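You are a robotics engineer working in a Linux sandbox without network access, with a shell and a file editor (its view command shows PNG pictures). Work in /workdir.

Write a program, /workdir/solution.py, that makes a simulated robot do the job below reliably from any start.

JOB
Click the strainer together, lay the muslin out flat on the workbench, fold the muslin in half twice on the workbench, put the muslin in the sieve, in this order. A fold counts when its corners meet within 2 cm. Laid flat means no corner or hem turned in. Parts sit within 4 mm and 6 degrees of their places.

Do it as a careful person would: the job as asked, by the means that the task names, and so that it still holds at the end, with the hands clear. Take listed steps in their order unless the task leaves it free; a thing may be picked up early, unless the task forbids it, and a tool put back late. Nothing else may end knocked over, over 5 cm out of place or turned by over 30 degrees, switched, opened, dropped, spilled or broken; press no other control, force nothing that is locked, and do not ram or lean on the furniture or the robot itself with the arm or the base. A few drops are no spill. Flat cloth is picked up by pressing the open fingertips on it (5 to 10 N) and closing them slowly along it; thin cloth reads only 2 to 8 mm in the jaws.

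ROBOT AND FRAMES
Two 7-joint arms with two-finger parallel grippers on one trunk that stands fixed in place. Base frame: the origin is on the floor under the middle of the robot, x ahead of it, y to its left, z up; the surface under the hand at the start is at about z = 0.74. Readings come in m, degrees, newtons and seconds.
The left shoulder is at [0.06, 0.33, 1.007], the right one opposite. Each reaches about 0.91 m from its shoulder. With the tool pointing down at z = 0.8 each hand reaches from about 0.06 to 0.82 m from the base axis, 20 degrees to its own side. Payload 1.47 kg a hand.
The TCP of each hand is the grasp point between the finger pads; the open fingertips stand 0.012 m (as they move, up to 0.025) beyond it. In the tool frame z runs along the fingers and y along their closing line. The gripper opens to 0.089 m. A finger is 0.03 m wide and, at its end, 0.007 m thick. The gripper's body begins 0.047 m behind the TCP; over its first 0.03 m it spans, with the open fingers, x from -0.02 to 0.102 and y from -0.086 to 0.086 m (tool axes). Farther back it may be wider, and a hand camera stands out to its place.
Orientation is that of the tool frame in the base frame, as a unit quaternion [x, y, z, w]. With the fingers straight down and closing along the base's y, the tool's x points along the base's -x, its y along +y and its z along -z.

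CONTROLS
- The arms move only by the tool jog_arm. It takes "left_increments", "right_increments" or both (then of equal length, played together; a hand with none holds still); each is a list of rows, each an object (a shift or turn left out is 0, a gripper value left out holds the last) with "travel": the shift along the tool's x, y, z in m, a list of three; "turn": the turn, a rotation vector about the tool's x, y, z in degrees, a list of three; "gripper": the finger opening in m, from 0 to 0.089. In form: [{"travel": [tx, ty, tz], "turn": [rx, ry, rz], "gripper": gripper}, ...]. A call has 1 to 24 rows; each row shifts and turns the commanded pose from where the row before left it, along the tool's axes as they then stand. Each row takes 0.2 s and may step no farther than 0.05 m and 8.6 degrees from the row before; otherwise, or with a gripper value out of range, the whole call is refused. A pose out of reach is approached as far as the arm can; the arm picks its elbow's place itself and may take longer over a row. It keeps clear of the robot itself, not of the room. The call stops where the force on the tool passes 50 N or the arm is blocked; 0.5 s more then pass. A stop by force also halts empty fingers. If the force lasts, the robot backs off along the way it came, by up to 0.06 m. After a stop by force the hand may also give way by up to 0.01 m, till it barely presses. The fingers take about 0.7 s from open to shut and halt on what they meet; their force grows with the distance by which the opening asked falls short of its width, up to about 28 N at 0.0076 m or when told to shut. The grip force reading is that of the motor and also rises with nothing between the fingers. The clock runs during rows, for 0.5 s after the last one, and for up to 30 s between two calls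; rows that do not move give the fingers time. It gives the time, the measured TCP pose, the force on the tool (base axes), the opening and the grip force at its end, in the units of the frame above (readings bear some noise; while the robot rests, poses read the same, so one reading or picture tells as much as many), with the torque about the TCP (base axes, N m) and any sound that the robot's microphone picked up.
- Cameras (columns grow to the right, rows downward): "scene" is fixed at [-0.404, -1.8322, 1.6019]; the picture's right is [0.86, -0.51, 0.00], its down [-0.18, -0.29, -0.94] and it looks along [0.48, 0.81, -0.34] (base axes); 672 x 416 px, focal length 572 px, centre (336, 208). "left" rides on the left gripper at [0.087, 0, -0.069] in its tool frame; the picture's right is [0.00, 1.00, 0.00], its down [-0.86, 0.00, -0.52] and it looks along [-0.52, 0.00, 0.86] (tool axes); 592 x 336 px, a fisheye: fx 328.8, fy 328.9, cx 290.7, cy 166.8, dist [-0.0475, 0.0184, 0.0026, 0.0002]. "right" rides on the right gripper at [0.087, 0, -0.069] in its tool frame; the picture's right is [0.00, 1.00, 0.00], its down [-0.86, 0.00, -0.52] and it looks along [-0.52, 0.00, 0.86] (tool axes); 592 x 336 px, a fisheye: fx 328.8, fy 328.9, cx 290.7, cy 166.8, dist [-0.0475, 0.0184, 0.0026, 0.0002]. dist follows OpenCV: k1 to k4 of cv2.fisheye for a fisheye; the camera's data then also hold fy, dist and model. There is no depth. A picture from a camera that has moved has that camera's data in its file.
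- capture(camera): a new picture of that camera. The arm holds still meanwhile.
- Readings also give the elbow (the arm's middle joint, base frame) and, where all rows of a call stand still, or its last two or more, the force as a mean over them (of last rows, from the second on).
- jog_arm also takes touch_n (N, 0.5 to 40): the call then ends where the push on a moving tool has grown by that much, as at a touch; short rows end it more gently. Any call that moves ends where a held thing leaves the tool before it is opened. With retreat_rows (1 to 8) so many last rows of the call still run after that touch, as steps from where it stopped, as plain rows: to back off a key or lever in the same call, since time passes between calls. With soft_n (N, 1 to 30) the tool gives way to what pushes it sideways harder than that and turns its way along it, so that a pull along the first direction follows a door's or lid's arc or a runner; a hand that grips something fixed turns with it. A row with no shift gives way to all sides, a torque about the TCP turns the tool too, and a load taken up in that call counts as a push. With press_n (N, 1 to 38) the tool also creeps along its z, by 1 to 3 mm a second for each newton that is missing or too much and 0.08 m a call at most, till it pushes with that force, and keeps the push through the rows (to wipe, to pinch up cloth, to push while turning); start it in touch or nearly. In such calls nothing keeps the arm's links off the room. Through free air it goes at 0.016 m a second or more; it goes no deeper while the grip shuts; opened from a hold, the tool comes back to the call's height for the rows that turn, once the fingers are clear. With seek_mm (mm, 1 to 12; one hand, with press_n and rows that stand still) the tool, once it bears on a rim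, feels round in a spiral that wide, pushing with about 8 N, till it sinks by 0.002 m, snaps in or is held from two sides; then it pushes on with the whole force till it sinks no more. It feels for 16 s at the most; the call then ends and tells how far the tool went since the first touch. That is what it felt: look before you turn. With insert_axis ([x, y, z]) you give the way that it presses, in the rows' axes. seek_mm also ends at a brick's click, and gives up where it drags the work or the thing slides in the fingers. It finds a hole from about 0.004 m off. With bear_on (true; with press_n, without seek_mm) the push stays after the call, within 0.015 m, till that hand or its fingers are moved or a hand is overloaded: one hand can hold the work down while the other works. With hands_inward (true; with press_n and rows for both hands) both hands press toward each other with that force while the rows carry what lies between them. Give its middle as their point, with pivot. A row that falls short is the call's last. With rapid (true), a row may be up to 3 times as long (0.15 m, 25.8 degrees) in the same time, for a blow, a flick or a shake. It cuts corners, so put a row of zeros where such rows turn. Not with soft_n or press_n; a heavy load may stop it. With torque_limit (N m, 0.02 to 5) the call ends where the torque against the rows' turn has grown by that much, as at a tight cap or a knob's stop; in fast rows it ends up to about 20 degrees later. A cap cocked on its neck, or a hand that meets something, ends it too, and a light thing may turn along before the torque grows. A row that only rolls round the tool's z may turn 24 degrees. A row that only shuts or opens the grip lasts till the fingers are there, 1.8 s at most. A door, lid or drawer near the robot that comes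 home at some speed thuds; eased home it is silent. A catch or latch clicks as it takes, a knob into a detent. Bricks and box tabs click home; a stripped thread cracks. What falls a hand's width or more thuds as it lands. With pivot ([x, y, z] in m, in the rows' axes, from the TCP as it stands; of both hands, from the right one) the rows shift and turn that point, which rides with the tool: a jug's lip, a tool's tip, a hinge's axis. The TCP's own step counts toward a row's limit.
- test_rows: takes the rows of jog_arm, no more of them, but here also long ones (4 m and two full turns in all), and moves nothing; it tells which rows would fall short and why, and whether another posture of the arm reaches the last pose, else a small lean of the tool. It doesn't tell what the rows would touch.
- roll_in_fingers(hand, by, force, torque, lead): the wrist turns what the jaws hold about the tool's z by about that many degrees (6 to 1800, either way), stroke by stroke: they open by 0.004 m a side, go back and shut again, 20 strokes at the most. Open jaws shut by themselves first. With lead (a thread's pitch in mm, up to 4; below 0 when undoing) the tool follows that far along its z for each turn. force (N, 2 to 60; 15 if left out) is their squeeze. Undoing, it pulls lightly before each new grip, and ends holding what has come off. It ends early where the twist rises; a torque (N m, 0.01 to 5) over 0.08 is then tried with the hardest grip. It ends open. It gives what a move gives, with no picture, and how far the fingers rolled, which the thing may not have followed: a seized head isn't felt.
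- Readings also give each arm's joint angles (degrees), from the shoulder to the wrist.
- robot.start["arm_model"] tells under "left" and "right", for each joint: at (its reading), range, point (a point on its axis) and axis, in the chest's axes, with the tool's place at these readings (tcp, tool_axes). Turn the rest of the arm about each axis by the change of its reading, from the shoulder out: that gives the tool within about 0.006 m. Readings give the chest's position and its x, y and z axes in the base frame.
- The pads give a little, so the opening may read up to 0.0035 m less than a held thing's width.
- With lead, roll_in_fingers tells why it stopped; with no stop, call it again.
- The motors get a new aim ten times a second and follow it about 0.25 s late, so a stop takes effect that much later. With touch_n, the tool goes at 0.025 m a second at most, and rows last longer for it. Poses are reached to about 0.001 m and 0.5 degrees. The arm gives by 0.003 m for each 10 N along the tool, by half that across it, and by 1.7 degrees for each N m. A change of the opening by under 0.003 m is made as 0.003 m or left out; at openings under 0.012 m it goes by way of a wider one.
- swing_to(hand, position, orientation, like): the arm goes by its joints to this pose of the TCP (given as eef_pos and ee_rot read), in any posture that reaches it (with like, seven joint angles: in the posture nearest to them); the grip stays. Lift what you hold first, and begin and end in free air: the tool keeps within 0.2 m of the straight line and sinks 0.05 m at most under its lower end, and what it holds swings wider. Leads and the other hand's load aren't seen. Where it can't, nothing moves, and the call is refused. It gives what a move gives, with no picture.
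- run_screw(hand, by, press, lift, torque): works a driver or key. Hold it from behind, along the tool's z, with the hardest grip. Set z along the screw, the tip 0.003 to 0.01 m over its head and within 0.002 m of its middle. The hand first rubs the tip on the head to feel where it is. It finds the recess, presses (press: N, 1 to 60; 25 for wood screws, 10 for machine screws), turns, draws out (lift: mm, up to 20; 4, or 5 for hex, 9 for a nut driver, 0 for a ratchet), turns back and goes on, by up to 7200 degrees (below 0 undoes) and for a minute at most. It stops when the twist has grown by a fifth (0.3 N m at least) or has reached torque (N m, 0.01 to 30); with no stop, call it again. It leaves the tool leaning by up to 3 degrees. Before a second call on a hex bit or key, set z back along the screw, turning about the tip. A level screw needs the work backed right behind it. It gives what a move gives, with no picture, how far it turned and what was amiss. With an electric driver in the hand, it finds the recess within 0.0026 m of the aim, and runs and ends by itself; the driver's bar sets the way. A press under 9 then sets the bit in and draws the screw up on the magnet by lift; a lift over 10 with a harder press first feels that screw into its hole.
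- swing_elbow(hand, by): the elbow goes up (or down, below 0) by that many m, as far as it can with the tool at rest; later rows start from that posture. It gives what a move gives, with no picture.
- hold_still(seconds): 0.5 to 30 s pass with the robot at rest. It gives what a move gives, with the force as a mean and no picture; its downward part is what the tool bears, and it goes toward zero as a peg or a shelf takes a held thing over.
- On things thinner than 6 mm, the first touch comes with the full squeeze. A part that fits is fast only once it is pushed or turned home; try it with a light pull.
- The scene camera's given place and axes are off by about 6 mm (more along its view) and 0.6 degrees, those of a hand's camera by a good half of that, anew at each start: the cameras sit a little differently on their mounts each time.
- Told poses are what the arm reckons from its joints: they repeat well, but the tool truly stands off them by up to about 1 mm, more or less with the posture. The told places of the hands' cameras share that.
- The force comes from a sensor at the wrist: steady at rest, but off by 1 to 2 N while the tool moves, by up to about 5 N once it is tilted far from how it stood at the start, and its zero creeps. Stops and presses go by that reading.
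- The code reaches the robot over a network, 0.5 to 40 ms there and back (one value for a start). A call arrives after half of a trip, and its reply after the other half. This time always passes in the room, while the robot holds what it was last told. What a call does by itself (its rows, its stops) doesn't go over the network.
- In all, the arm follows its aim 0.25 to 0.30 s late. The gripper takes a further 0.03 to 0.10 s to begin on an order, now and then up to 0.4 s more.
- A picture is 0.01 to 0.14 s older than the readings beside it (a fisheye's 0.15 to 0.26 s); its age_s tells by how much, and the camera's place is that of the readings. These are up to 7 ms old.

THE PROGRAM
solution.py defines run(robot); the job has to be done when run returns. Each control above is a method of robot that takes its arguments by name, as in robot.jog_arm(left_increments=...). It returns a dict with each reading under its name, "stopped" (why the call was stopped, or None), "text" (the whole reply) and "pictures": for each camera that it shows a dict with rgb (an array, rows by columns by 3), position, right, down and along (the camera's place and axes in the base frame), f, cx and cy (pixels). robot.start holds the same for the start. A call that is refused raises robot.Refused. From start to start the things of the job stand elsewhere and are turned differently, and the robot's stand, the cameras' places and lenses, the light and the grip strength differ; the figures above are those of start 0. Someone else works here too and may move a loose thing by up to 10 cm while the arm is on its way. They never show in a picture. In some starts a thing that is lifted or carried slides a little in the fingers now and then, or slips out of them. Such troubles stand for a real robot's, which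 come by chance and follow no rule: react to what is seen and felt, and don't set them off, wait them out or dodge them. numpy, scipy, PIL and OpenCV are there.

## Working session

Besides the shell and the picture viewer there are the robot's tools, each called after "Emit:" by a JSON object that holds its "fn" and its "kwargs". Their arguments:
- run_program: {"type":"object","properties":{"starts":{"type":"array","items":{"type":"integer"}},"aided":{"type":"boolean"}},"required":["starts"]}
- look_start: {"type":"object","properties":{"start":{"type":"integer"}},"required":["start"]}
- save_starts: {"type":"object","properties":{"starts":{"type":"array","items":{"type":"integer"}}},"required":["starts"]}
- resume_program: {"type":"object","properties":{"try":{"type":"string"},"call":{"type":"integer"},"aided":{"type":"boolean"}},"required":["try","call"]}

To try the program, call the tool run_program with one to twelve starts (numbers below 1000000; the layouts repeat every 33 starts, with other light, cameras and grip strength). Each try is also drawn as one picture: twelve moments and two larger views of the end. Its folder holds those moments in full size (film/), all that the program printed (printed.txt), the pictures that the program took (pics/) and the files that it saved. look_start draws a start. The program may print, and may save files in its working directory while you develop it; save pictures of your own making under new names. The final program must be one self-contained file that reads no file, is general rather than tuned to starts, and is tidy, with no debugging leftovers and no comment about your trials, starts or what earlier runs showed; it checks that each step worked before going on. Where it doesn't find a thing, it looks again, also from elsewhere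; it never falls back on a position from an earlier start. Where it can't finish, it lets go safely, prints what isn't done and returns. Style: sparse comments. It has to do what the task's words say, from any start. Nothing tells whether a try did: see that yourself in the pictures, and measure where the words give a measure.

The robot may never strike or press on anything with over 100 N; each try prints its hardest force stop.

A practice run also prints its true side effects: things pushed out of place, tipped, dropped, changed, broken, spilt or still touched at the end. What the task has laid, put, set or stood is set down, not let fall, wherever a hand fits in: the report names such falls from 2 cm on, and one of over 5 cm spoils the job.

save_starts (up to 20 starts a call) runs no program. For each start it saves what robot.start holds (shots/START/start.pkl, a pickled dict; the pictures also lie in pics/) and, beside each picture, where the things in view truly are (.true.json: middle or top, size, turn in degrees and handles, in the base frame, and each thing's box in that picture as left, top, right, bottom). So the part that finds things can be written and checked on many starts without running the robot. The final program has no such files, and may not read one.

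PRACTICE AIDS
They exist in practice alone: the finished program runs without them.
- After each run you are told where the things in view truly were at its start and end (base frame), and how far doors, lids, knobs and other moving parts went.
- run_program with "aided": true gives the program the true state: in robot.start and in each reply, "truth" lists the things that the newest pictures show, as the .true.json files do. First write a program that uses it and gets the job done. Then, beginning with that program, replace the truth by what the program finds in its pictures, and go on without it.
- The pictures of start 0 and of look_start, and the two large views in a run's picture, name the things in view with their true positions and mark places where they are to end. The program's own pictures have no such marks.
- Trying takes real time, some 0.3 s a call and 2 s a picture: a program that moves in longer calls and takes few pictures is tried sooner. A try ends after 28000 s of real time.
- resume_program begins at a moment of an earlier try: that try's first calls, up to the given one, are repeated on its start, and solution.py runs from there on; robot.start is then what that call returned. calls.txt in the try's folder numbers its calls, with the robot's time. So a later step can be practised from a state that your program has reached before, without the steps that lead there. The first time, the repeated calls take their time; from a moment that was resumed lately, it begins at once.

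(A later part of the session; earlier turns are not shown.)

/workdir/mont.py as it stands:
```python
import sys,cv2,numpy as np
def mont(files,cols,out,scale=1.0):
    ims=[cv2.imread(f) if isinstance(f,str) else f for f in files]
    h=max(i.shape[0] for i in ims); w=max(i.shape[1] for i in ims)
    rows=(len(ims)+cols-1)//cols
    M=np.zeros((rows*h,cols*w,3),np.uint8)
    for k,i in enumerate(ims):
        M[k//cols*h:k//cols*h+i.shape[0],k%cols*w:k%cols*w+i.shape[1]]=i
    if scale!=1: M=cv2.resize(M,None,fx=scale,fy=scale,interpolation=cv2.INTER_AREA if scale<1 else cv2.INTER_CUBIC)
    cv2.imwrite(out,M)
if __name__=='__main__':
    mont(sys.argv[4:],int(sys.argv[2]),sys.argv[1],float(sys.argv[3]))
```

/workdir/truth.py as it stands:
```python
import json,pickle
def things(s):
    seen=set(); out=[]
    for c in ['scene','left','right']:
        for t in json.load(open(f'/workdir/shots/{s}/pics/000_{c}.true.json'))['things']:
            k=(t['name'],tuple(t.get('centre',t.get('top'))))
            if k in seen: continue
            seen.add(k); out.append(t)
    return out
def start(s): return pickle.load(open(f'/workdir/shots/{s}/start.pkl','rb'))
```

```bash
cd /workdir && python3 -c "
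from truth import *
import numpy as np
for s in range(33):
    T=things(s)
    m=[t for t in T if t['name']=='muslin'][0]
    c=np.array(m['centre']); c[2]=.74
    print(s,m['centre'],np.round((np.array(m['own_corners'])-c)*1000).astype(int).tolist())
"
cat > lib0.py <<'E'
import numpy as np, cv2, pickle
from scipy.spatial.transform import Rotation as Rot

DOWN = np.diag([-1.0, 1.0, -1.0])
def rz(a): return Rot.from_euler('z', a, degrees=True).as_matrix()
def ori(yaw=0.0, pitch=0.0, roll=0.0):
    return rz(yaw) @ DOWN @ Rot.from_euler('y', pitch, degrees=True).as_matrix() @ Rot.from_euler('x', roll, degrees=True).as_matrix()

class Bot:
    def __init__(s, robot):
        s.r = robot; s.s = robot.start; s.n = 0
    def pos(s, h): return np.array(s.s[h + '_eef_pos'], float)
    def rot(s, h): return Rot.from_quat(s.s[h + '_ee_rot']).as_matrix()
    def rows(s, p0, R0, p1, R1, step=0.045, ang=8.0, n=None):
        rv = Rot.from_matrix(R0.T @ R1).as_rotvec(degrees=True)
        if n is None: n = int(max(1, np.ceil(np.linalg.norm(p1 - p0) / step), np.ceil(np.linalg.norm(rv) / ang)))
        out = []; R = R0
        for i in range(n):
            out.append({'travel': (R.T @ (p1 - p0) / n).tolist(), 'turn': (rv / n).tolist()})
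            R = R @ Rot.from_rotvec(rv / n, degrees=True).as_matrix()
        return out
    def jog(s, h, rows, **k):
        for i in range(0, len(rows), 24):
            s.s = s.r.jog_arm(**{h + '_increments': rows[i:i + 24]}, **k)
            if s.s['stopped']:
                print('stopped', s.s['stopped']); break
        return s.s
    def move(s, h, p, R=None, g=None, step=0.045, **k):
        p = np.array(p, float)
        R = s.rot(h) if R is None else R
        rows = s.rows(s.pos(h), s.rot(h), p, R, step)
        if g is not None: rows[0]['gripper'] = g
        s.jog(h, rows, **k)
        print('move', h, np.round(p, 4), 'err', np.round((s.pos(h) - p) * 1000, 1), np.round(Rot.from_matrix(R.T @ s.rot(h)).as_rotvec(degrees=True), 2), s.s[h + '_joint angles'], 't', s.s['time'], 'F', s.s[h+'_contact_force'])
        return s.s
    def grip(s, h, g):
        s.jog(h, [{'gripper': g}])
        print('grip', h, g, s.s[h+'_opening'], s.s[h+'_grip_force'], s.s[h+'_contact_force'])
    def cap(s, c, name=None):
        r = s.r.capture(camera=c)
        p = r['pictures'][c]
        s.n += 1
        pickle.dump((p, {k: v for k, v in r.items() if k != 'pictures'}), open('cap_%s.pkl' % (name or s.n), 'wb'))
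        return p
E
cat > e1.py <<'E'
def run(robot):
    b = Bot(robot)
    T = robot.start['truth']
    print(T)
    r = b.move('right', [0.55, 0.08, 0.95], ori(0, -45))
    print(r['text'], r.keys(), r['pictures'].keys())
    b.cap('right')
    b.move('right', [0.70, 0.0, 0.95], ori(0, -40)); b.cap('right')
    b.move('right', [0.70, 0.15, 0.95], ori(0, -40)); b.cap('right')
    b.move('right', [0.55, -0.3, 0.95], ori(0, 0)); b.cap('right')
    b.move('right', [0.78, -0.29, 0.97], ori(0, 20)); b.cap('right')
    b.move('right', [0.47, -0.3, 0.83], ori(0, 0)); b.cap('right')
    b.move('right', [0.36, -0.3, 0.83], ori(0, -25)); b.cap('right')
    b.move('right', [0.40, -0.3, 0.95], ori(0, 0))
    b.move('left', [0.49, 0.183, 0.80], ori(0, 0)); b.cap('left')
    b.move('left', [0.49, 0.183, 0.90], ori(0, 0))
    b.move('left', [0.46, 0.494, 0.90], ori(0, 0))
    b.move('left', [0.46, 0.494, 0.81], ori(0, 0)); b.cap('left')
    b.move('left', [0.40, 0.494, 0.83], ori(0, -25)); b.cap('left')
    b.move('left', [0.40, 0.494, 0.9], ori(0, 0))
    b.move('left', [0.65, 0.44, 0.9], ori(0, 10)); b.cap('left')
    for g in (0.06,0.04,0.02,0.0):
        b.grip('left', g); b.cap('left')
E
cat lib0.py e1.py > solution.py
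```

```text
0 [0.76, -0.287, 0.759] [[93, 62, 1], [57, -50, 1], [7, -152, 14], [-130, 66, 2]]
1 [0.71, -0.287, 0.76] [[93, 62, 1], [57, -50, 1], [6, -150, 18], [-120, 71, 23]]
2 [0.761, -0.187, 0.76] [[92, 62, 1], [56, -50, 1], [3, -150, 20], [-132, 67, 1]]
3 [0.71, -0.287, 0.761] [[93, 62, 1], [57, -50, 1], [6, -150, 18], [-123, 73, 26]]
4 [0.761, -0.337, 0.761] [[92, 62, 1], [56, -50, 1], [4, -149, 20], [-122, 73, 15]]
5 [0.711, -0.338, 0.759] [[92, 63, 1], [56, -49, 1], [7, -151, 13], [-131, 67, 2]]
6 [0.71, -0.238, 0.759] [[93, 63, 1], [57, -49, 1], [5, -151, 14], [-131, 62, 7]]
7 [0.611, -0.288, 0.76] [[92, 63, 1], [56, -49, 1], [5, -147, 21], [-121, 65, 19]]
8 [0.661, -0.287, 0.759] [[92, 62, 1], [56, -50, 1], [3, -152, 15], [-130, 65, 3]]
9 [0.611, -0.287, 0.76] [[92, 62, 1], [56, -50, 1], [3, -152, 16], [-130, 64, 6]]
10 [0.611, -0.288, 0.76] [[92, 63, 1], [56, -49, 1], [6, -150, 13], [-121, 71, 17]]
11 [0.66, -0.238, 0.759] [[93, 63, 1], [57, -49, 1], [7, -151, 13], [-130, 66, 2]]
12 [0.661, -0.238, 0.759] [[92, 63, 1], [56, -49, 1], [7, -151, 12], [-131, 67, 2]]
13 [0.661, -0.287, 0.761] [[92, 62, 1], [56, -50, 1], [3, -149, 21], [-125, 70, 13]]
14 [0.661, -0.237, 0.76] [[92, 62, 1], [56, -50, 1], [5, -151, 15], [-129, 67, 8]]
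15 [0.661, -0.388, 0.759] [[92, 62, 1], [56, -49, 1], [4, -150, 17], [-130, 71, 2]]
16 [0.66, -0.188, 0.759] [[93, 63, 1], [57, -49, 1], [6, -151, 14], [-130, 66, 2]]
17 [0.711, -0.288, 0.759] [[92, 63, 1], [56, -49, 1], [7, -151, 12], [-131, 67, 2]]
18 [0.761, -0.338, 0.759] [[92, 63, 1], [56, -49, 1], [7, -151, 12], [-131, 67, 2]]
19 [0.711, -0.337, 0.761] [[92, 63, 1], [56, -50, 1], [5, -148, 21], [-121, 69, 16]]
20 [0.761, -0.337, 0.76] [[92, 62, 1], [56, -50, 1], [4, -149, 19], [-121, 62, 19]]
21 [0.761, -0.337, 0.759] [[92, 62, 1], [56, -50, 1], [7, -152, 13], [-131, 66, 2]]
22 [0.661, -0.338, 0.759] [[92, 63, 1], [56, -49, 1], [7, -151, 12], [-131, 67, 2]]
23 [0.761, -0.287, 0.76] [[92, 62, 1], [56, -50, 1], [6, -152, 12], [-123, 68, 15]]
24 [0.661, -0.237, 0.76] [[92, 62, 1], [56, -50, 1], [4, -153, 12], [-130, 67, 3]]
25 [0.661, -0.288, 0.759] [[92, 63, 1], [56, -49, 1], [7, -151, 12], [-131, 67, 2]]
26 [0.711, -0.238, 0.761] [[92, 63, 1], [56, -49, 1], [4, -151, 15], [-123, 72, 14]]
27 [0.66, -0.288, 0.76] [[93, 63, 1], [57, -49, 1], [6, -151, 13], [-125, 67, 17]]
28 [0.66, -0.288, 0.76] [[93, 63, 1], [57, -49, 1], [6, -149, 18], [-122, 64, 22]]
29 [0.612, -0.287, 0.759] [[90, 63, 1], [55, -50, 1], [5, -152, 11], [-121, 82, 16]]
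30 [0.76, -0.337, 0.759] [[93, 62, 1], [57, -50, 1], [7, -152, 14], [-130, 66, 2]]
31 [0.66, -0.288, 0.759] [[93, 63, 1], [57, -49, 1], [6, -150, 15], [-129, 68, 1]]
32 [0.611, -0.188, 0.759] [[92, 63, 1], [56, -49, 1], [7, -151, 12], [-131, 67, 2]]
```

Emit:
{"fn": "run_program", "kwargs": {"starts": [1], "aided": true}}

```text
start 1: the program ran to its end; ended at 34 s after 34 calls; force stops 0; side effects: none; picture: runs/003_start1/film.png
truly, at the start (base frame, m): catch basin middle [0.469, -0.304, 0.758], turned -96.0 degrees; mesh tray middle [0.634, 0.439, 0.773], turned -116.0 degrees; drain plug middle [0.452, 0.494, 0.757], turned -83.0 degrees; stand leg middle [0.47, 0.183, 0.751], turned 1.0 degrees; stand leg middle [0.445, 0.366, 0.79], turned 139.0 degrees; stand leg middle [0.527, 0.235, 0.79], turned 96.0 degrees; stand leg middle [0.361, 0.265, 0.781], turned 112.0 degrees; muslin middle [0.71, -0.287, 0.76], its own corners [[0.803, -0.225, 0.741], [0.767, -0.337, 0.741], [0.716, -0.437, 0.758], [0.59, -0.216, 0.763]], 34% lying open; workbench top [0.73, 0.3, 0.74], turned -90.0 degrees; sieve top [0.634, 0.439, 0.767], turned -116.0 degrees; strainer board middle [0.555, 0.355, 0.751], turned -90.0 degrees
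truly, at the end (base frame, m): catch basin middle [0.469, -0.304, 0.758], turned -96.0 degrees; mesh tray middle [0.634, 0.439, 0.773], turned -116.0 degrees; drain plug middle [0.452, 0.494, 0.757], turned -83.0 degrees; stand leg middle [0.47, 0.183, 0.751], turned 1.0 degrees; stand leg middle [0.445, 0.366, 0.79], turned 139.0 degrees; stand leg middle [0.527, 0.235, 0.79], turned 96.0 degrees; stand leg middle [0.361, 0.265, 0.781], turned 112.0 degrees; muslin middle [0.71, -0.287, 0.76], its own corners [[0.803, -0.225, 0.741], [0.767, -0.337, 0.741], [0.716, -0.437, 0.758], [0.59, -0.216, 0.763]], 34% lying open; workbench top [0.73, 0.3, 0.74], turned -90.0 degrees; sieve top [0.634, 0.439, 0.767], turned -116.0 degrees; strainer board middle [0.555, 0.355, 0.751], turned -90.0 degrees
ft_grip_force', 'left_joint angles', 'left_elbow', 'right_eef_pos', 'right_ee_rot', 'right_contact_force', 'right_moment', 'right_opening', 'right_grip_force', 'right_joint angles', 'right_elbow', "right joints allow a turn about the tool's z of", 'chest position', 'chest axes', 'truth', 'pictures']) dict_keys([])
move right [0.7  0.   0.95] err [-1.9  0.8  0.4] [ 0.4  -0.13  0.1 ] [55.0, 33.4, -30.1, 94.2, -14.6, 22.5, -133.8] t 5.0 F [-0.1, -0.4, 0.1]
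move right [0.7  0.15 0.95] err [0.7 0.1 1.1] [-0.25 -0.24 -0.03] [54.7, 53.7, -24.0, 57.1, -11.9, 42.1, -128.1] t 6.3 F [0.3, -0.3, 0.4]
move right [ 0.55 -0.3   0.95] err [ 0.1  0.  -0.2] [ 0.   -0.11  0.11] [-10.5, 5.1, 14.5, 114.0, -1.4, 61.0, -175.3] t 10.1 F [-0.1, 0.1, 0.1]
move right [ 0.78 -0.29  0.97] err [-88.   -3.9  -8.7] [-0.25 -7.26  0.07] [0.5, 60.1, 10.5, 24.6, -7.8, 108.4, -174.7] t 12.1 F [-0.1, 0.0, 0.2]
move right [ 0.47 -0.3   0.83] err [ 0.2 -1.8  0.1] [ 0.34 -0.23 -0.23] [-21.3, 2.0, 25.3, 140.0, -1.9, 37.9, -174.7] t 14.2 F [-0.4, 0.0, 0.1]
move right [ 0.36 -0.3   0.83] err [-0.6  0.9 -0.3] [-0.31  0.29  0.19] [3.6, -30.1, -2.2, 181.3, -18.8, 4.3, -160.0] t 15.9 F [0.1, -0.1, -0.1]
move right [ 0.4  -0.3   0.95] err [0.5 0.8 0.3] [ 0.   -0.11  0.  ] [23.6, -25.2, -16.8, 143.0, -8.1, 61.3, -167.8] t 17.4 F [-0.1, 0.1, -0.1]
move left [0.49  0.183 0.8  ] err [ 0.2  0.4 -0.5] [ 0.    0.11 -0.11] [61.4, 17.8, -42.4, 130.9, 19.8, 37.5, -175.5] t 19.4 F [0.1, -0.3, -0.3]
move left [0.49  0.183 0.9  ] err [-0.2 -0.7 -0.4] [ 0.11 -0.11  0.  ] [65.5, 2.4, -46.9, 126.7, 2.4, 51.5, -162.9] t 20.6 F [-0.3, -0.3, -0.5]
move left [0.46  0.494 0.9  ] err [ 1.1 -0.8  2.7] [-0.23  0.11  0.23] [67.7, -30.2, -83.2, 128.7, -35.3, 60.6, -175.4] t 23.3 F [0.0, 0.0, -0.2]
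move left [0.46  0.494 0.81 ] err [-0.8  1.3 -1.2] [ 0.11 -0.11 -0.23] [80.0, -42.1, -99.9, 132.1, -54.3, 54.2, -164.0] t 25.2 F [-0.1, -0.1, -0.1]
move left [0.4   0.494 0.83 ] err [-0.1 -0.6 -0.1] [-0.09 -0.07  0.14] [40.2, -44.6, -86.0, 157.7, -76.3, 25.9, -160.9] t 26.6 F [0.0, -0.2, 0.0]
move left [0.4   0.494 0.9  ] err [0.7 0.4 0.2] [ 0.11  0.   -0.11] [53.1, -44.2, -71.0, 138.4, -45.5, 67.4, -169.7] t 28.1 F [0.0, 0.3, -0.5]
move left [0.65 0.44 0.9 ] err [0.  0.2 0.9] [0.22 0.21 0.13] [133.7, -55.7, -114.9, 70.3, -46.6, 91.9, -166.9] t 29.9 F [0.2, 0.7, 0.2]
grip left 0.06 0.0598 0.0 [-0.2, 0.4, -0.1]
grip left 0.04 0.0399 0.0 [0.0, 0.1, -0.2]
grip left 0.02 0.0199 0.0 [-0.1, 0.3, -0.1]
grip left 0.0 0.0 22.7 [-0.2, 0.4, -0.2]
```

```bash
cd /workdir; ls -R runs/003_start1 | head -70; sed -n 2,30p runs/003_start1/printed.txt | cut -c1-300; head -12 runs/003_start1/calls.txt | cut -c1-200
```

```text
runs/003_start1:
calls.txt
cap_1.pkl
cap_10.pkl
cap_11.pkl
cap_12.pkl
cap_13.pkl
cap_14.pkl
cap_15.pkl
cap_2.pkl
cap_3.pkl
cap_4.pkl
cap_5.pkl
cap_6.pkl
cap_7.pkl
cap_8.pkl
cap_9.pkl
film
film.png
pics
printed.txt
solution.py

runs/003_start1/film:
00_0s.png
01_6s.png
02_6s.png
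03_12s.png
04_12s.png
05_17s.png
06_17s.png
07_23s.png
08_23s.png
09_30s.png
10_30s.png
11_34s.png

runs/003_start1/pics:
000_left.json
000_left.png
000_right.json
000_right.png
000_scene.json
000_scene.png
002_right.json
002_right.png
004_right.json
004_right.png
007_right.json
007_right.png
009_right.json
009_right.png
012_right.json
012_right.png
014_right.json
014_right.png
016_right.json
016_right.png
020_left.json
020_left.png
025_left.json
025_left.png
027_left.json
027_left.png
031_left.json
031_left.png
033_left.json
033_left.png
035_left.json
035_left.png
move right [0.55 0.08 0.95] err [ 0.8 -0.7  0.1] [-0.15  0.33 -0.06] [89.5, 24.9, -49.2, 111.6, -34.9, 23.4, -102.8] t 2.8 F [0.1, 0.0, -0.1]
time: 2.8
left_eef_pos: [0.4538, 0.2405, 1.0803]
left_ee_rot: [0.0, 1.0, -0.001, 0.0]
left_contact_force: [0.0, 0.1, -0.1]
left_moment: [-0.02, -0.01, 0.0]
left_opening: 0.0889
left_grip_force: 0.1
left_joint angles: [64.9, -21.2, -42.8, 113.1, -14.3, 83.0, -154.2]
left_elbow: [0.0631, 0.409, 1.2939]
right_eef_pos: [0.5508, 0.0793, 0.9501]
right_ee_rot: [-0.001, 0.925, 0.001, 0.38]
right_contact_force: [0.1, 0.0, -0.1]
right_moment: [0.0, 0.01, -0.01]
right_opening: 0.0889
right_grip_force: 0.1
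right_joint angles: [89.5, 24.9, -49.2, 111.6, -34.9, 23.4, -102.8]
right_elbow: [0.1011, -0.1761, 1.2579]
right joints allow a turn about the tool's z of: [340.0, -80.0]
chest position: [0.0001, 0.0001, 1.007]
chest axes: [[1.0, 0.0, 0.0], [0.0, 1.0, 0.0], [0.0, 0.0, 1.0]] dict_keys(['stopped', 'text', 'time', 'left_eef_pos', 'left_ee_rot', 'left_contact_force', 'left_moment', 'left_opening', 'left_grip_force', 'left_joint angles', 'left_elbow', 'right_eef_pos', 'right_ee_rot', 'right_contact_force', 'rig
move right [0.7  0.   0.95] err [-1.9  0.8  0.4] [ 0.4  -0.13  0.1 ] [55.0, 33.4, -30.1, 94.2, -14.6, 22.5, -133.8] t 5.0 F [-0.1, -0.4, 0.1]
move right [0.7  0.15 0.95] err [0.7 0.1 1.1] [-0.25 -0.24 -0.03] [54.7, 53.7, -24.0, 57.1, -11.9, 42.1, -128.1] t 6.3 F [0.3, -0.3, 0.4]
move right [ 0.55 -0.3   0.95] err [ 0.1  0.  -0.2] [ 0.   -0.11  0.11] [-10.5, 5.1, 14.5, 114.0, -1.4, 61.0, -175.3] t 10.1 F [-0.1, 0.1, 0.1]
move right [ 0.78 -0.29  0.97] err [-88.   -3.9  -8.7] [-0.25 -7.26  0.07] [0.5, 60.1, 10.5, 24.6, -7.8, 108.4, -174.7] t 12.1 F [-0.1, 0.0, 0.2]
move right [ 0.47 -0.3   0.83] err [ 0.2 -1.8  0.1] [ 0.34 -0.23 -0.23] [-21.3, 2.0, 25.3, 140.0, -1.9, 37.9, -174.7] t 14.2 F [-0.4, 0.0, 0.1]
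move right [ 0.36 -0.3   0.83] err [-0.6  0.9 -0.3] [-0.31  0.29  0.19] [3.6, -30.1, -2.2, 181.3, -18.8, 4.3, -160.0] t 15.9 F [0.1, -0.1, -0.1]
move right [ 0.4  -0.3   0.95] err [0.5 0.8 0.3] [ 0.   -0.11  0.  ] [23.6, -25.2, -16.8, 143.0, -8.1, 61.3, -167.8] t 17.4 F [-0.1, 0.1, -0.1]
move left [0.49  0.183 0.8  ] err [ 0.2  0.4 -0.5] [ 0.    0.11 -0.11] [61.4, 17.8, -42.4, 130.9, 19.8, 37.5, -175.5] t 19.4 F [0.1, -0.3, -0.3]
1 2.8 s jog_arm
2 2.8 s capture
3 5.0 s jog_arm
4 5.0 s capture
5 6.3 s jog_arm
6 6.3 s capture
7 10.1 s jog_arm
8 10.1 s capture
9 12.1 s jog_arm
10 12.1 s capture
11 14.2 s jog_arm
12 14.2 s capture
```

View /workdir/runs/003_start1/film.png

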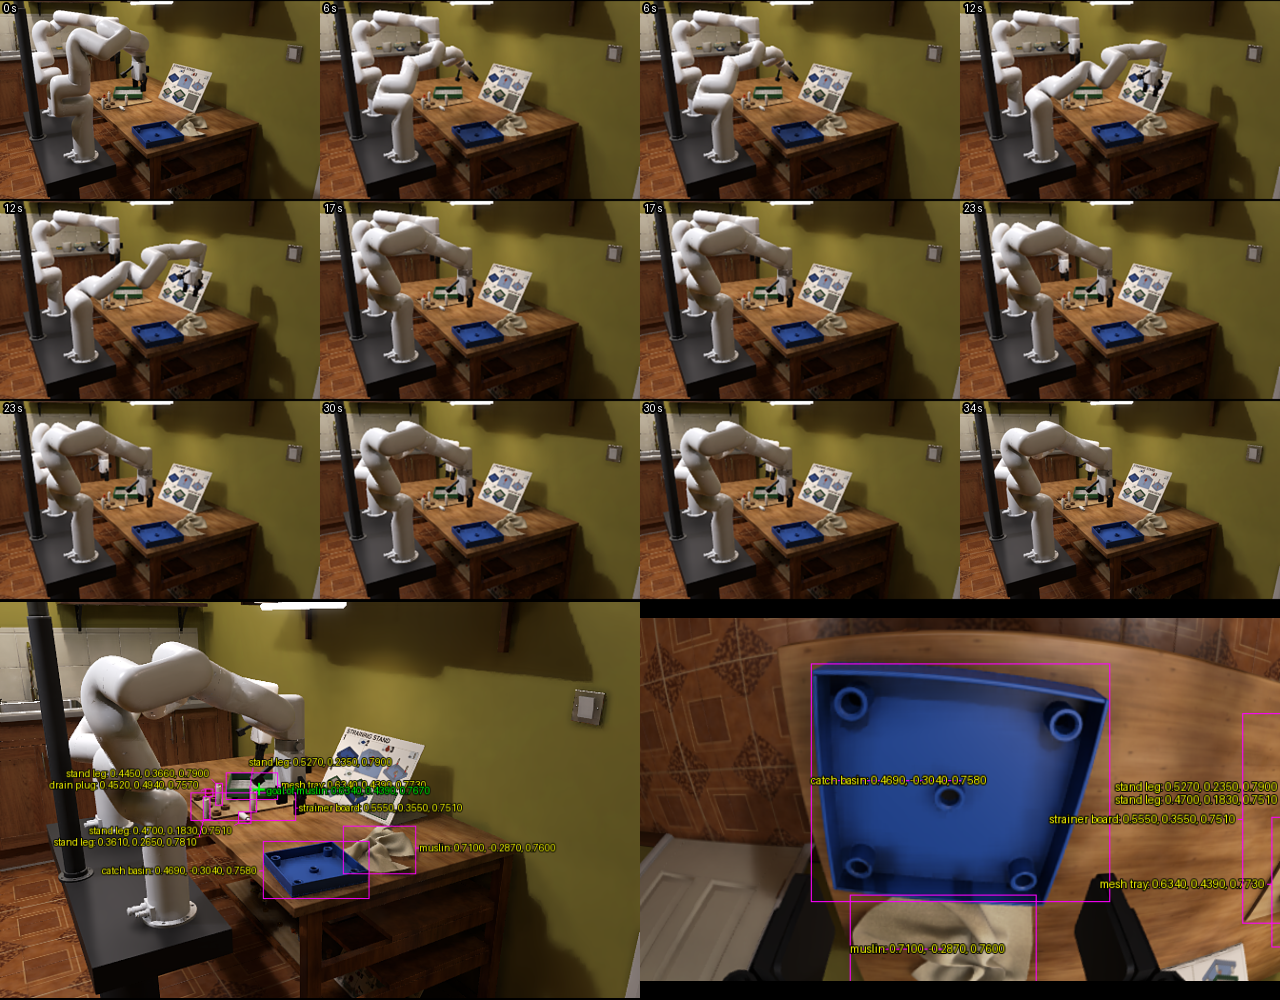

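```bash
cd /workdir && python3 -c "
from mont import *
R='runs/003_start1/pics/'
ims=[cv2.imread(R+f+'.png')[::-1,::-1] for f in ['002_right','004_right','007_right','012_right']]
mont(ims,2,'tmp/m.jpg',1.5)
ims=[cv2.imread(R+f+'.png')[::-1,::-1] for f in ['009_right','014_right','016_right','020_left','025_left','027_left','031_left','035_left']]
mont(ims,2,'tmp/m2.jpg',1.2)
"
```

```text
(no output)
```

View /workdir/tmp/m.jpg

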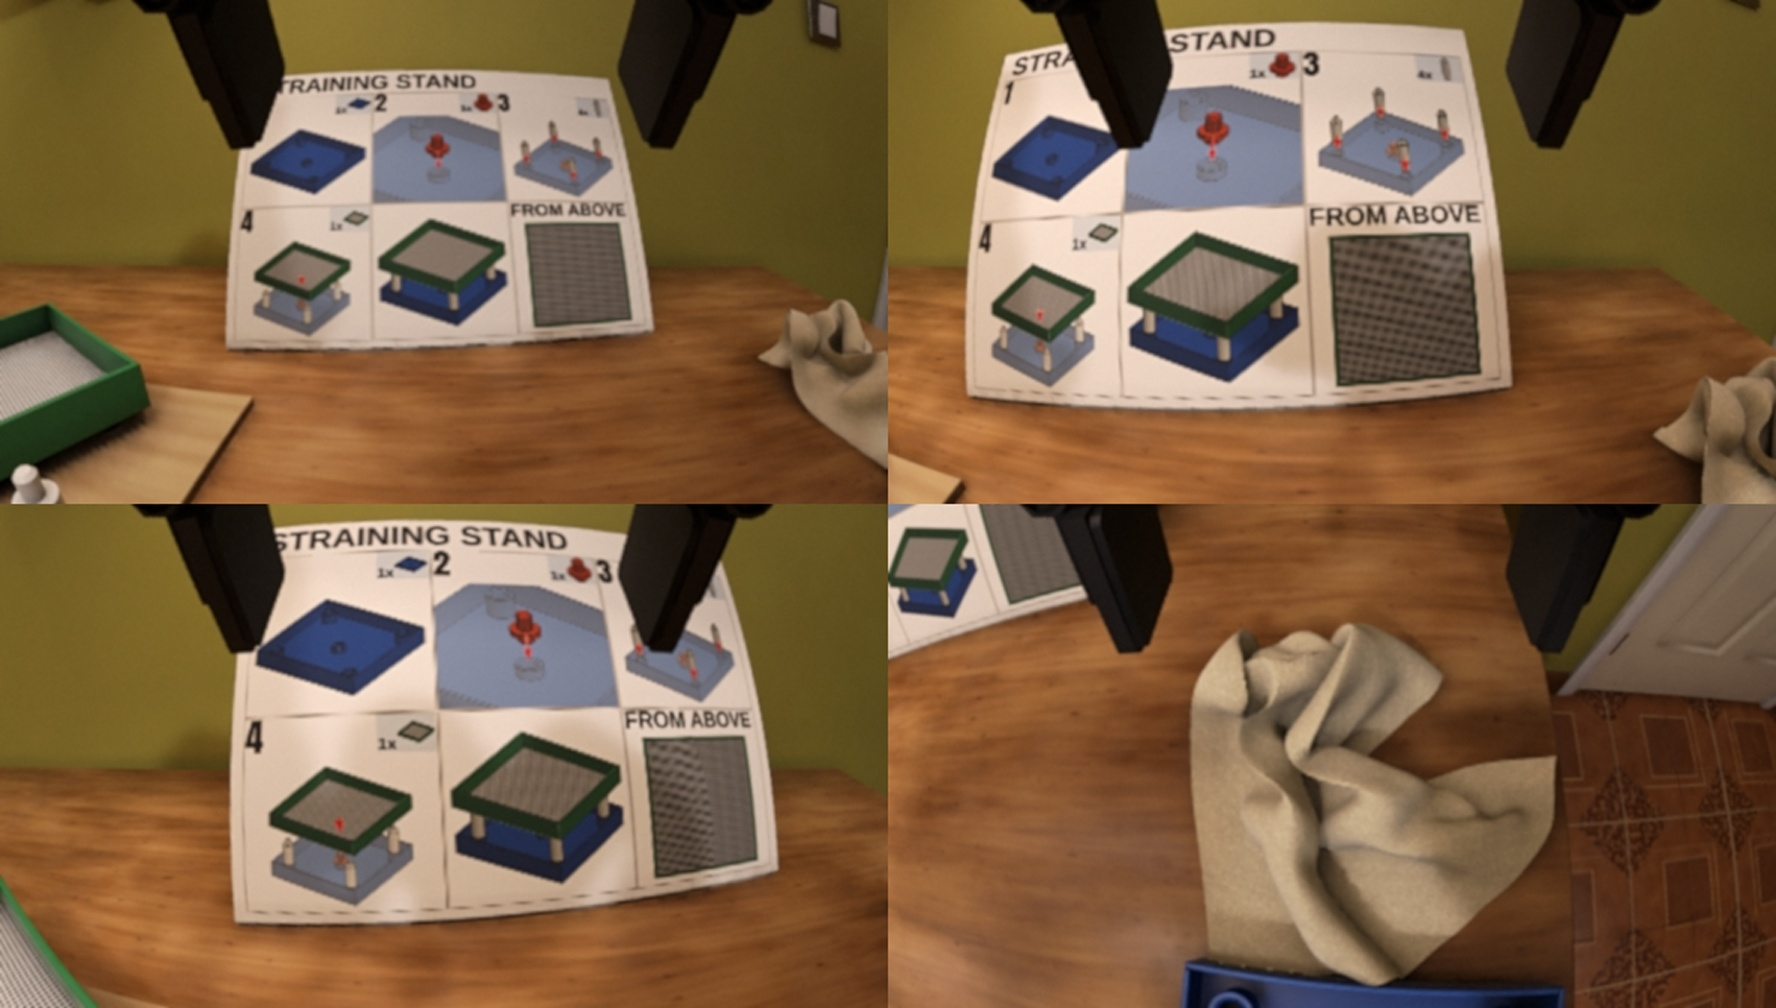

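View /workdir/tmp/m2.jpg

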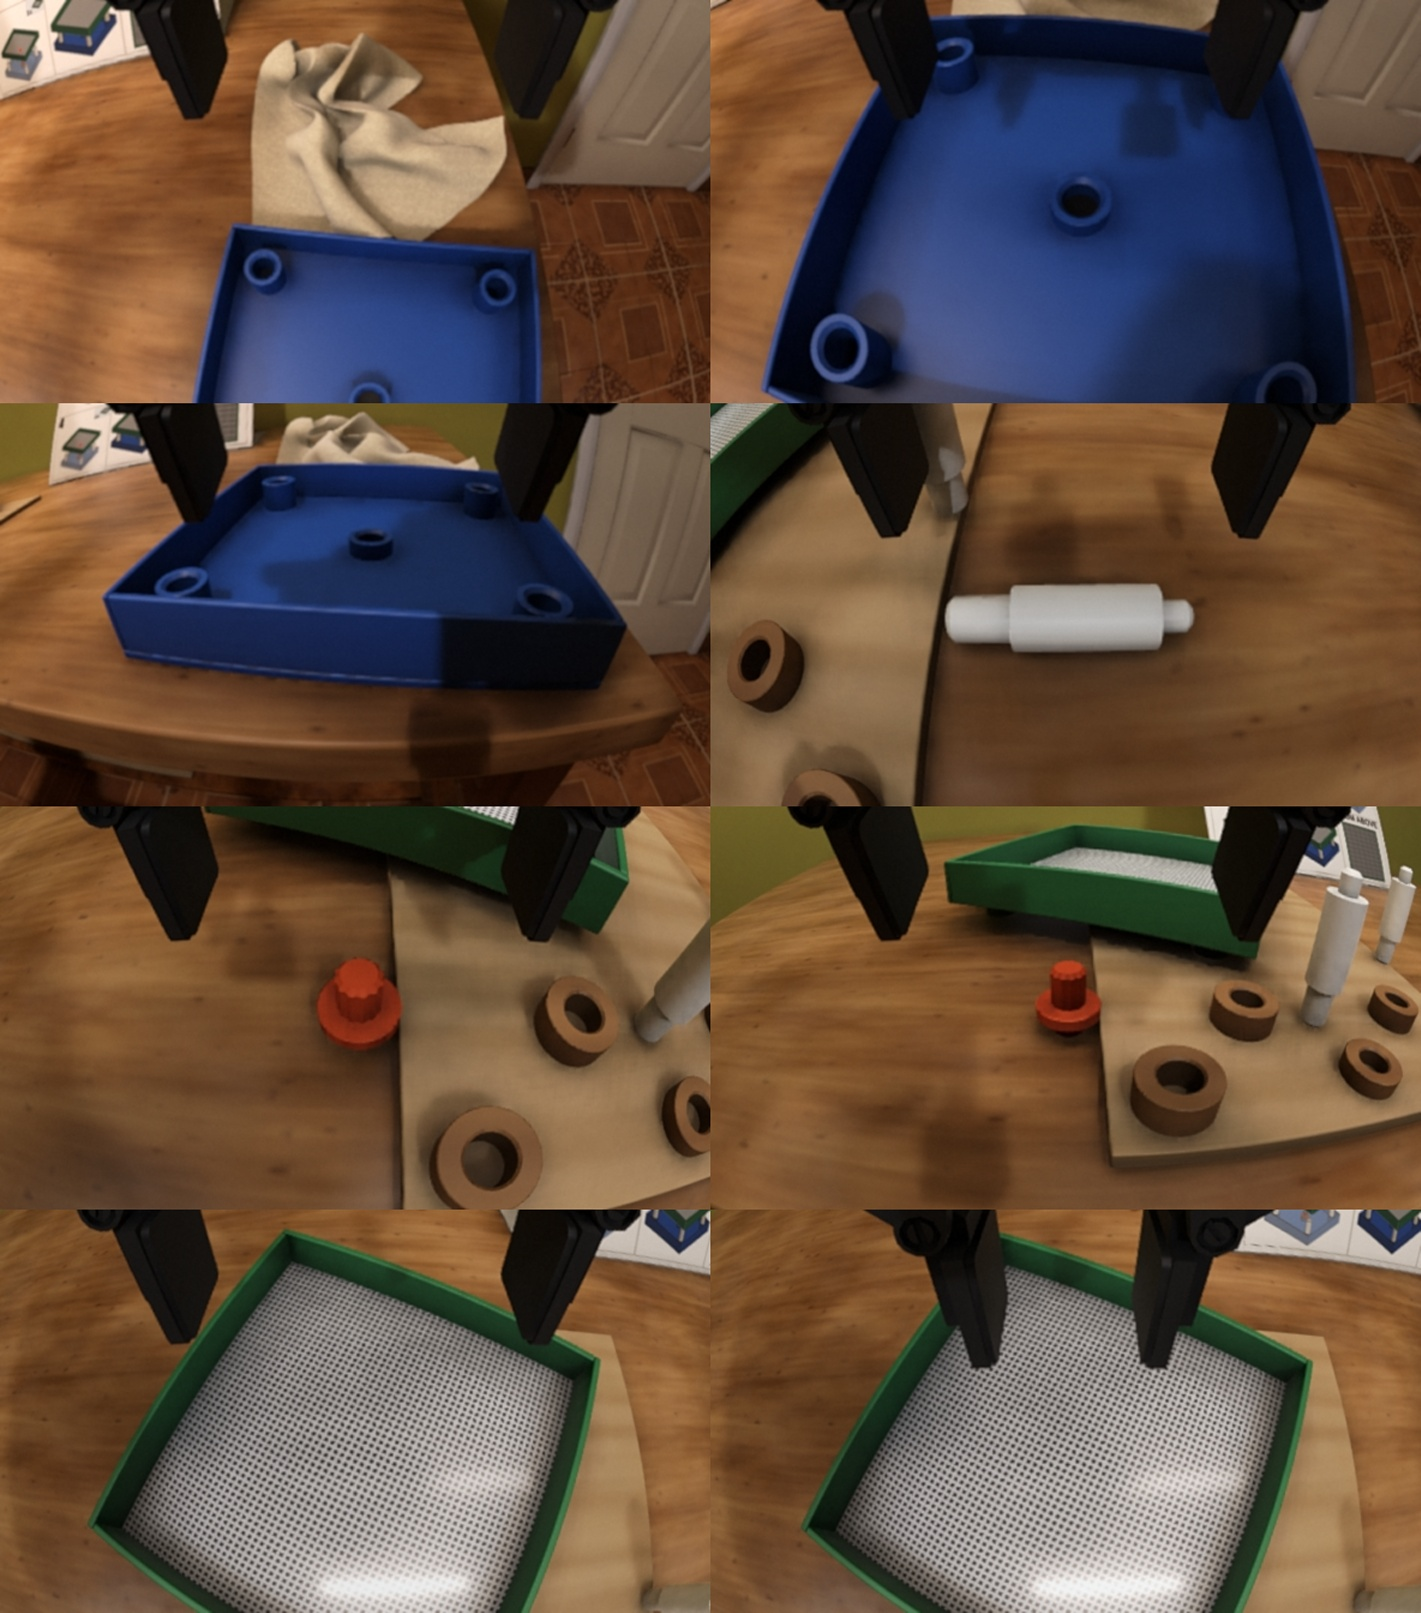

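```bash
cd /workdir && cat > lib1.py <<'E'
import time, pickle
import numpy as np
import cv2
from scipy.optimize import least_squares
from scipy.spatial.transform import Rotation as Rot

DOWN = np.diag([-1.0, 1.0, -1.0])
UP = np.array([0.0, 0.0, 1.0])
HANDS = ('left', 'right')
np.set_printoptions(precision=4, suppress=True, linewidth=200)

def rot(axis, deg): return Rot.from_euler(axis, deg, degrees=True).as_matrix()
def about(axis, deg): return Rot.from_rotvec(unit(axis) * deg, degrees=True).as_matrix()
def ori(yaw=0.0, pitch=0.0, roll=0.0): return rot('z', yaw) @ DOWN @ rot('y', pitch) @ rot('x', roll)
def unit(v):
    v = np.asarray(v, float); return v / max(np.linalg.norm(v), 1e-12)
def xyz(p, z): return np.array([p[0], p[1], z], float)
def tip(w): return -0.030 + np.sqrt(0.055 ** 2 - (0.0355 - (0.089 - w) / 2) ** 2)

class View:
    def __init__(s, pic):
        s.rgb = np.asarray(pic['rgb'])
        s.p = np.array(pic['position'], float)
        s.R = np.array([pic['right'], pic['down'], pic['along']], float).T
        s.f = np.array([pic['f'], pic.get('fy', pic['f'])]); s.c = np.array([pic['cx'], pic['cy']])
        s.k = np.array(pic['dist']) if pic.get('model') == 'fisheye' else None
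    def project(s, P):
        q = (np.asarray(P, float) - s.p) @ s.R
        if s.k is None: return q[..., :2] / q[..., 2:] * s.f + s.c
        r = np.maximum(np.hypot(q[..., 0], q[..., 1]), 1e-9)
        t = np.arctan2(r, q[..., 2]); t2 = t * t
        d = t * (1 + t2 * (s.k[0] + t2 * (s.k[1] + t2 * (s.k[2] + t2 * s.k[3]))))
        return q[..., :2] * (d / r)[..., None] * s.f + s.c
    def rays(s, uv):
        m = (np.asarray(uv, float) - s.c) / s.f
        d = np.maximum(np.linalg.norm(m, axis=-1), 1e-9)
        t = d.copy()
        if s.k is None: t = np.arctan(d)
        else:
            for _ in range(6):
                t2 = t * t
                t = d / (1 + t2 * (s.k[0] + t2 * (s.k[1] + t2 * (s.k[2] + t2 * s.k[3]))))
        return np.concatenate([m * (np.sin(t) / d)[..., None], np.cos(t)[..., None]], -1) @ s.R.T
    def on_plane(s, uv, z):
        r = s.rays(uv)
        return s.p + r * ((z - s.p[2]) / r[..., 2:])
    def ortho(s, centre, half, z=0.74, res=0.001):
        n = int(2 * half / res)
        a = half - (np.arange(n) + 0.5) * res
        X, Y = np.meshgrid(centre[0] + a, centre[1] + a, indexing='ij')
        uv = s.project(np.dstack([X, Y, np.full_like(X, z)])).astype(np.float32)
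        return cv2.remap(s.rgb, uv[..., 0], uv[..., 1], cv2.INTER_LINEAR)

class Chain:
    def __init__(s, model, origin, axes):
        s.at = np.array(model['at']); s.lim = np.array(model['range'])
        A = np.array(axes).T
        s.pts = np.array(model['point']) @ A.T + origin
        s.axes = np.array(model['axis']) @ A.T
        s.axes /= np.linalg.norm(s.axes, axis=1)[:, None]
        s.tcp = A @ model['tcp'] + origin
        s.R0 = A @ np.array(model['tool_axes']).T
    def fk(s, q):
        R, t = np.eye(3), np.zeros(3)
        pts, axes = [], []
        turns = Rot.from_rotvec(s.axes * np.radians(q - s.at)[:, None]).as_matrix()
        for p, a, T in zip(s.pts, s.axes, turns):
            pts.append(R @ p + t); axes.append(R @ a)
            t = t + R @ (p - T @ p); R = R @ T
        return R @ s.tcp + t, R @ s.R0, np.array(pts), np.array(axes)
    def ik(s, p, R, q):
        q = np.array(q, float)
        for _ in range(80):
            p1, R1, pts, axes = s.fk(q)
            e = np.r_[p - p1, 0.2 * Rot.from_matrix(R @ R1.T).as_rotvec()]
            if np.linalg.norm(e) < 3e-4: return q
            J = np.c_[np.cross(axes, p1 - pts), 0.2 * axes].T
            w = np.array([1, 1, 0.15, 1, 1, 1, 1])
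            J = J * w
            dq = np.degrees(w * (J.T @ np.linalg.solve(J @ J.T + 2e-4 * np.eye(6), e)))
            q = q + dq * min(1, 20 / np.abs(dq).max())
            q[6] = (q[6] + 180) % 360 - 180
            q[:6] = np.clip(q[:6], s.lim[:6, 0] + 3, s.lim[:6, 1] - 3)
        return None
    def posture(s, p, R):
        az = np.degrees(np.arctan2(p[1] - s.pts[0][1], p[0] - s.pts[0][0]))
        q = np.array([az * np.sign(s.axes[0][2]), 10, 0, 115, 0, 55, 0.0])
        q[6] = min(range(-165, 180, 30), key=lambda a: -np.trace(R.T @ s.fk(np.r_[q[:6], a])[1]))
        return s.ik(p, R, q)

class Bot:
    def __init__(s, robot):
        s.r = robot; s.s = dict(robot.start); s.n = 0; s.t0 = time.time()
        model = robot.start.get('arm_model') or MODEL
        s.chain = {h: Chain(model[h], np.array(s.s['chest position']), s.s['chest axes']) for h in HANDS}
        s.truth = robot.start.get('truth')
    def pos(s, h): return np.array(s.s[h + '_eef_pos'], float)
    def rot(s, h): return Rot.from_quat(s.s[h + '_ee_rot']).as_matrix()
    def force(s, h): return np.array(s.s[h + '_contact_force'])
    def take(s, r):
        s.s = r
        if r.get('truth'): s.truth = r['truth']
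        extra = [l for l in r['text'].split('\n') if not l.startswith(('time', 'left_', 'right_', 'chest', 'right joints', 'left joints', 'truth'))]
        if extra or r['stopped']: print('   !!', r['stopped'], extra)
        return r
    def rows(s, h, poses):
        p, R = s.pos(h), s.rot(h); out = []
        for pose in poses:
            row = {'travel': (R.T @ (pose[0] - p)).tolist(), 'turn': Rot.from_matrix(R.T @ pose[1]).as_rotvec(degrees=True).tolist()}
            if len(pose) > 2 and pose[2] is not None: row['gripper'] = float(pose[2])
            out.append(row); p, R = pose[:2]
        return out
    def play(s, paths, **k):
        n = len(next(iter(paths.values())))
        rows = {h: s.rows(h, ps) for h, ps in paths.items()}
        for i in range(0, n, 24):
            s.take(s.r.jog_arm(**{h + '_increments': r[i:i + 24] for h, r in rows.items()}, **k))
            if s.s['stopped']: break
        for h, ps in paths.items():
            print('  ', h, 'at', s.pos(h), 'err', np.round((s.pos(h) - ps[-1][0]) * 1000, 1), np.round(Rot.from_matrix(ps[-1][1].T @ s.rot(h)).as_rotvec(degrees=True), 1), np.round(s.s[h + '_joint angles']).astype(int), 'F', s.s[h+'_contact_force'], 'g', s.s[h+'_opening'], s.s[h+'_grip_force'], 't', s.s['time'], 'wall %.0f' % (time.time() - s.t0))
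        return s.s
    def go(s, ways, step=0.04, ang=7.5, **k):
        """ways: hand -> list of (p, R or None, g or None)"""
        cur = {h: (s.pos(h), s.rot(h)) for h in ways}; paths = {h: [] for h in ways}
        for i in range(len(next(iter(ways.values())))):
            seg = {}; n = 1
            for h, w in ways.items():
                w = list(w[i]) + [None, None]
                p = cur[h][0] if w[0] is None else np.array(w[0], float); R = cur[h][1] if w[1] is None else w[1]
                rv = Rot.from_matrix(cur[h][1].T @ R).as_rotvec(degrees=True)
                n = int(max(n, np.ceil(np.linalg.norm(p - cur[h][0]) / step), np.ceil(np.linalg.norm(rv) / ang)))
                seg[h] = (p, R, rv, w[2])
            for h, (p, R, rv, g) in seg.items():
                for j in range(1, n + 1):
                    paths[h].append((cur[h][0] + (p - cur[h][0]) * j / n, cur[h][1] @ Rot.from_rotvec(rv * j / n, degrees=True).as_matrix(), g))
                cur[h] = (p, R)
        return s.play(paths, **k)
    def move(s, h, p, R=None, g=None, **k): return s.go({h: [(p, R, g)]}, **k)
    def swing(s, h, p, R):
        q = s.chain[h].posture(np.array(p, float), R)
        k = {} if q is None else {'like': q.tolist()}
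        s.take(s.r.swing_to(hand=h, position=[float(a) for a in p], orientation=Rot.from_matrix(R).as_quat().tolist(), **k))
        print('  ', h, 'swing', s.pos(h), 'err', np.round((s.pos(h) - p) * 1000, 1), None if q is None else np.round(q), np.round(s.s[h + '_joint angles']), 't', s.s['time'])
    def grip(s, h, g): return s.move(h, None, None, g)
    def cap(s, c, name=None):
        r = s.take(s.r.capture(camera=c))
        p = r['pictures'][c]
        s.n += 1
        pickle.dump((p, {k: v for k, v in r.items() if k != 'pictures'}), open('cap_%03d_%s.pkl' % (s.n, name or c), 'wb'))
        return View(p)
    def thing(s, name): return [t for t in s.truth if t['name'] == name]
    def cloth(s):
        m = s.thing('muslin')
        if not m: print('no muslin in truth'); return None
        m = m[0]; c = np.array(m['own_corners'])
        print('CLOTH', {k: v for k, v in m.items() if k not in ('name', 'box', 'corners')}, 'sides', np.linalg.norm(c - np.roll(c, -1, 0), axis=1).round(3))
        return c
E
python3 - <<'E'
import pickle
d=pickle.load(open('/workdir/shots/0/start.pkl','rb'))
open('/workdir/lib1.py','a').write('\nMODEL = '+repr(d['arm_model'])+'\n')
E
cat > e2.py <<'E'
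def pinch(b, h, xy, R, w=0.04, n=7):
    z = R[:, 2]
    b.move(h, xyz(xy, 0.74) - z * (tip(w) + 0.06), R, w)
    b.move(h, xyz(xy, 0.74) - z * (tip(w) + 0.010), R, w)
    b.cap(h)
    b.move(h, xyz(xy, 0.74) - z * (tip(w) - 0.01), R, w, touch_n=3, step=0.002)
    P, R = b.pos(h), b.rot(h)
    b.play({h: [(P, R, w)] * 3 + [(P, R, g) for g in np.linspace(w, 0, 11)[1:]] + [(P, R, 0)] * 2}, press_n=n)
    b.cap(h); b.cloth()

def run(robot):
    b = Bot(robot)
    c = b.cloth()
    b.swing('left', [0.45, 0.0, 0.92], ori(-60+360, -25))
    b.cap('left')
    xy = c[1][:2] + np.array([0.0, 0.025])
    b.move('right', xyz(xy, 0.9), ori(-90))
    pinch(b, 'right', xy, ori(-90), 0.03)
    b.move('right', b.pos('right') + UP * 0.05); b.cap('right'); b.cloth()
    b.move('right', [0.6, -0.28, 1.0]); b.cap('left'); b.cloth()
    b.move('right', [0.58, -0.28, 1.2]); b.cap('left'); b.cloth(); b.cap('scene'); b.cap('right')
E
cat lib1.py e2.py > solution.py; python3 - <<'E'
import sys; sys.path.insert(0,'/workdir')
from lib1 import *
for h in HANDS:
    ch=Chain(MODEL[h],np.array([0,0,1.007]),np.eye(3))
    for p,R in [([0.5,0.05,0.8],ori(0)),([0.5,0.05,0.8],ori(90)),([0.5,0.05,0.8],ori(-90)),([0.45,0,0.92],ori(-60,-25)),([0.58,-0.28,1.2],ori(-90))]:
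        t=time.time(); print(h,p,ch.posture(np.array(p),R),time.time()-t)
ch=Chain(MODEL['right'],np.array([0,0,1.007]),np.eye(3))
for z in (0.765,0.85,0.95,1.05,1.15,1.25):
    print(z,[ (pt,min(r for r in np.arange(0.1,0.95,0.01) if ch.posture(np.array([0.06+r,-0.33,z]),ori(180,pt)) is not None).round(2),max(r for r in np.arange(0.3,0.95,0.01) if ch.posture(np.array([0.06+r,-0.33,z]),ori(180,pt)) is not None).round(2)) for pt in (0,15,30,45)])
E
```

```text
left [0.5, 0.05, 0.8] [  32.4385   23.1102    0.0435  116.2155   -0.0263   40.6432 -147.4881] 0.005744218826293945
left [0.5, 0.05, 0.8] [ 32.4313  23.1293   0.0434 116.1853  -0.0263  40.6544 -57.4954] 0.0014796257019042969
left [0.5, 0.05, 0.8] [ 32.4251  23.0999   0.0433 116.2318  -0.0261  40.6372 122.4982] 0.0013616085052490234
left [0.45, 0, 0.92] [ 38.9267  -1.2202   0.0158 135.2269  21.8868  24.0263 140.631 ] 0.001708984375
left [0.58, -0.28, 1.2] None 0.016549110412597656
right [0.5, 0.05, 0.8] [  40.8073   32.7764    0.0168  100.4512   -0.0138   46.7631 -139.1724] 0.0016326904296875
right [0.5, 0.05, 0.8] [ 40.8011  32.7747   0.0167 100.455   -0.0133  46.757  130.821 ] 0.0015807151794433594
right [0.5, 0.05, 0.8] [ 40.8065  32.7873   0.0169 100.4329  -0.0083  46.7708 -49.1769] 0.001566171646118164
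right [0.45, 0, 0.92] [ 50.0041  16.4578   0.0155 105.0276 -25.0854  69.5048 -58.7944] 0.0015299320220947266
right [0.58, -0.28, 1.2] [  5.4887  18.8334   0.0192  53.2096  -0.0005 107.9181 -84.5015] 0.0018181800842285156
0.765 [(0, np.float64(0.23), np.float64(0.72)), (15, np.float64(0.29), np.float64(0.78)), (30, np.float64(0.33), np.float64(0.83)), (45, np.float64(0.32), np.float64(0.86))]
0.85 [(0, np.float64(0.2), np.float64(0.71)), (15, np.float64(0.28), np.float64(0.78)), (30, np.float64(0.34), np.float64(0.83)), (45, np.float64(0.38), np.float64(0.87))]
0.95 [(0, np.float64(0.1), np.float64(0.69)), (15, np.float64(0.12), np.float64(0.76)), (30, np.float64(0.28), np.float64(0.82)), (45, np.float64(0.1), np.float64(0.87))]
1.05 [(0, np.float64(0.1), np.float64(0.65)), (15, np.float64(0.1), np.float64(0.73)), (30, np.float64(0.11), np.float64(0.8)), (45, np.float64(0.21), np.float64(0.85))]
1.15 [(0, np.float64(0.1), np.float64(0.59)), (15, np.float64(0.1), np.float64(0.67)), (30, np.float64(0.1), np.float64(0.75)), (45, np.float64(0.1), np.float64(0.82))]
1.25 [(0, np.float64(0.1), np.float64(0.5)), (15, np.float64(0.1), np.float64(0.59)), (30, np.float64(0.1), np.float64(0.68)), (45, np.float64(0.1), np.float64(0.76))]
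```

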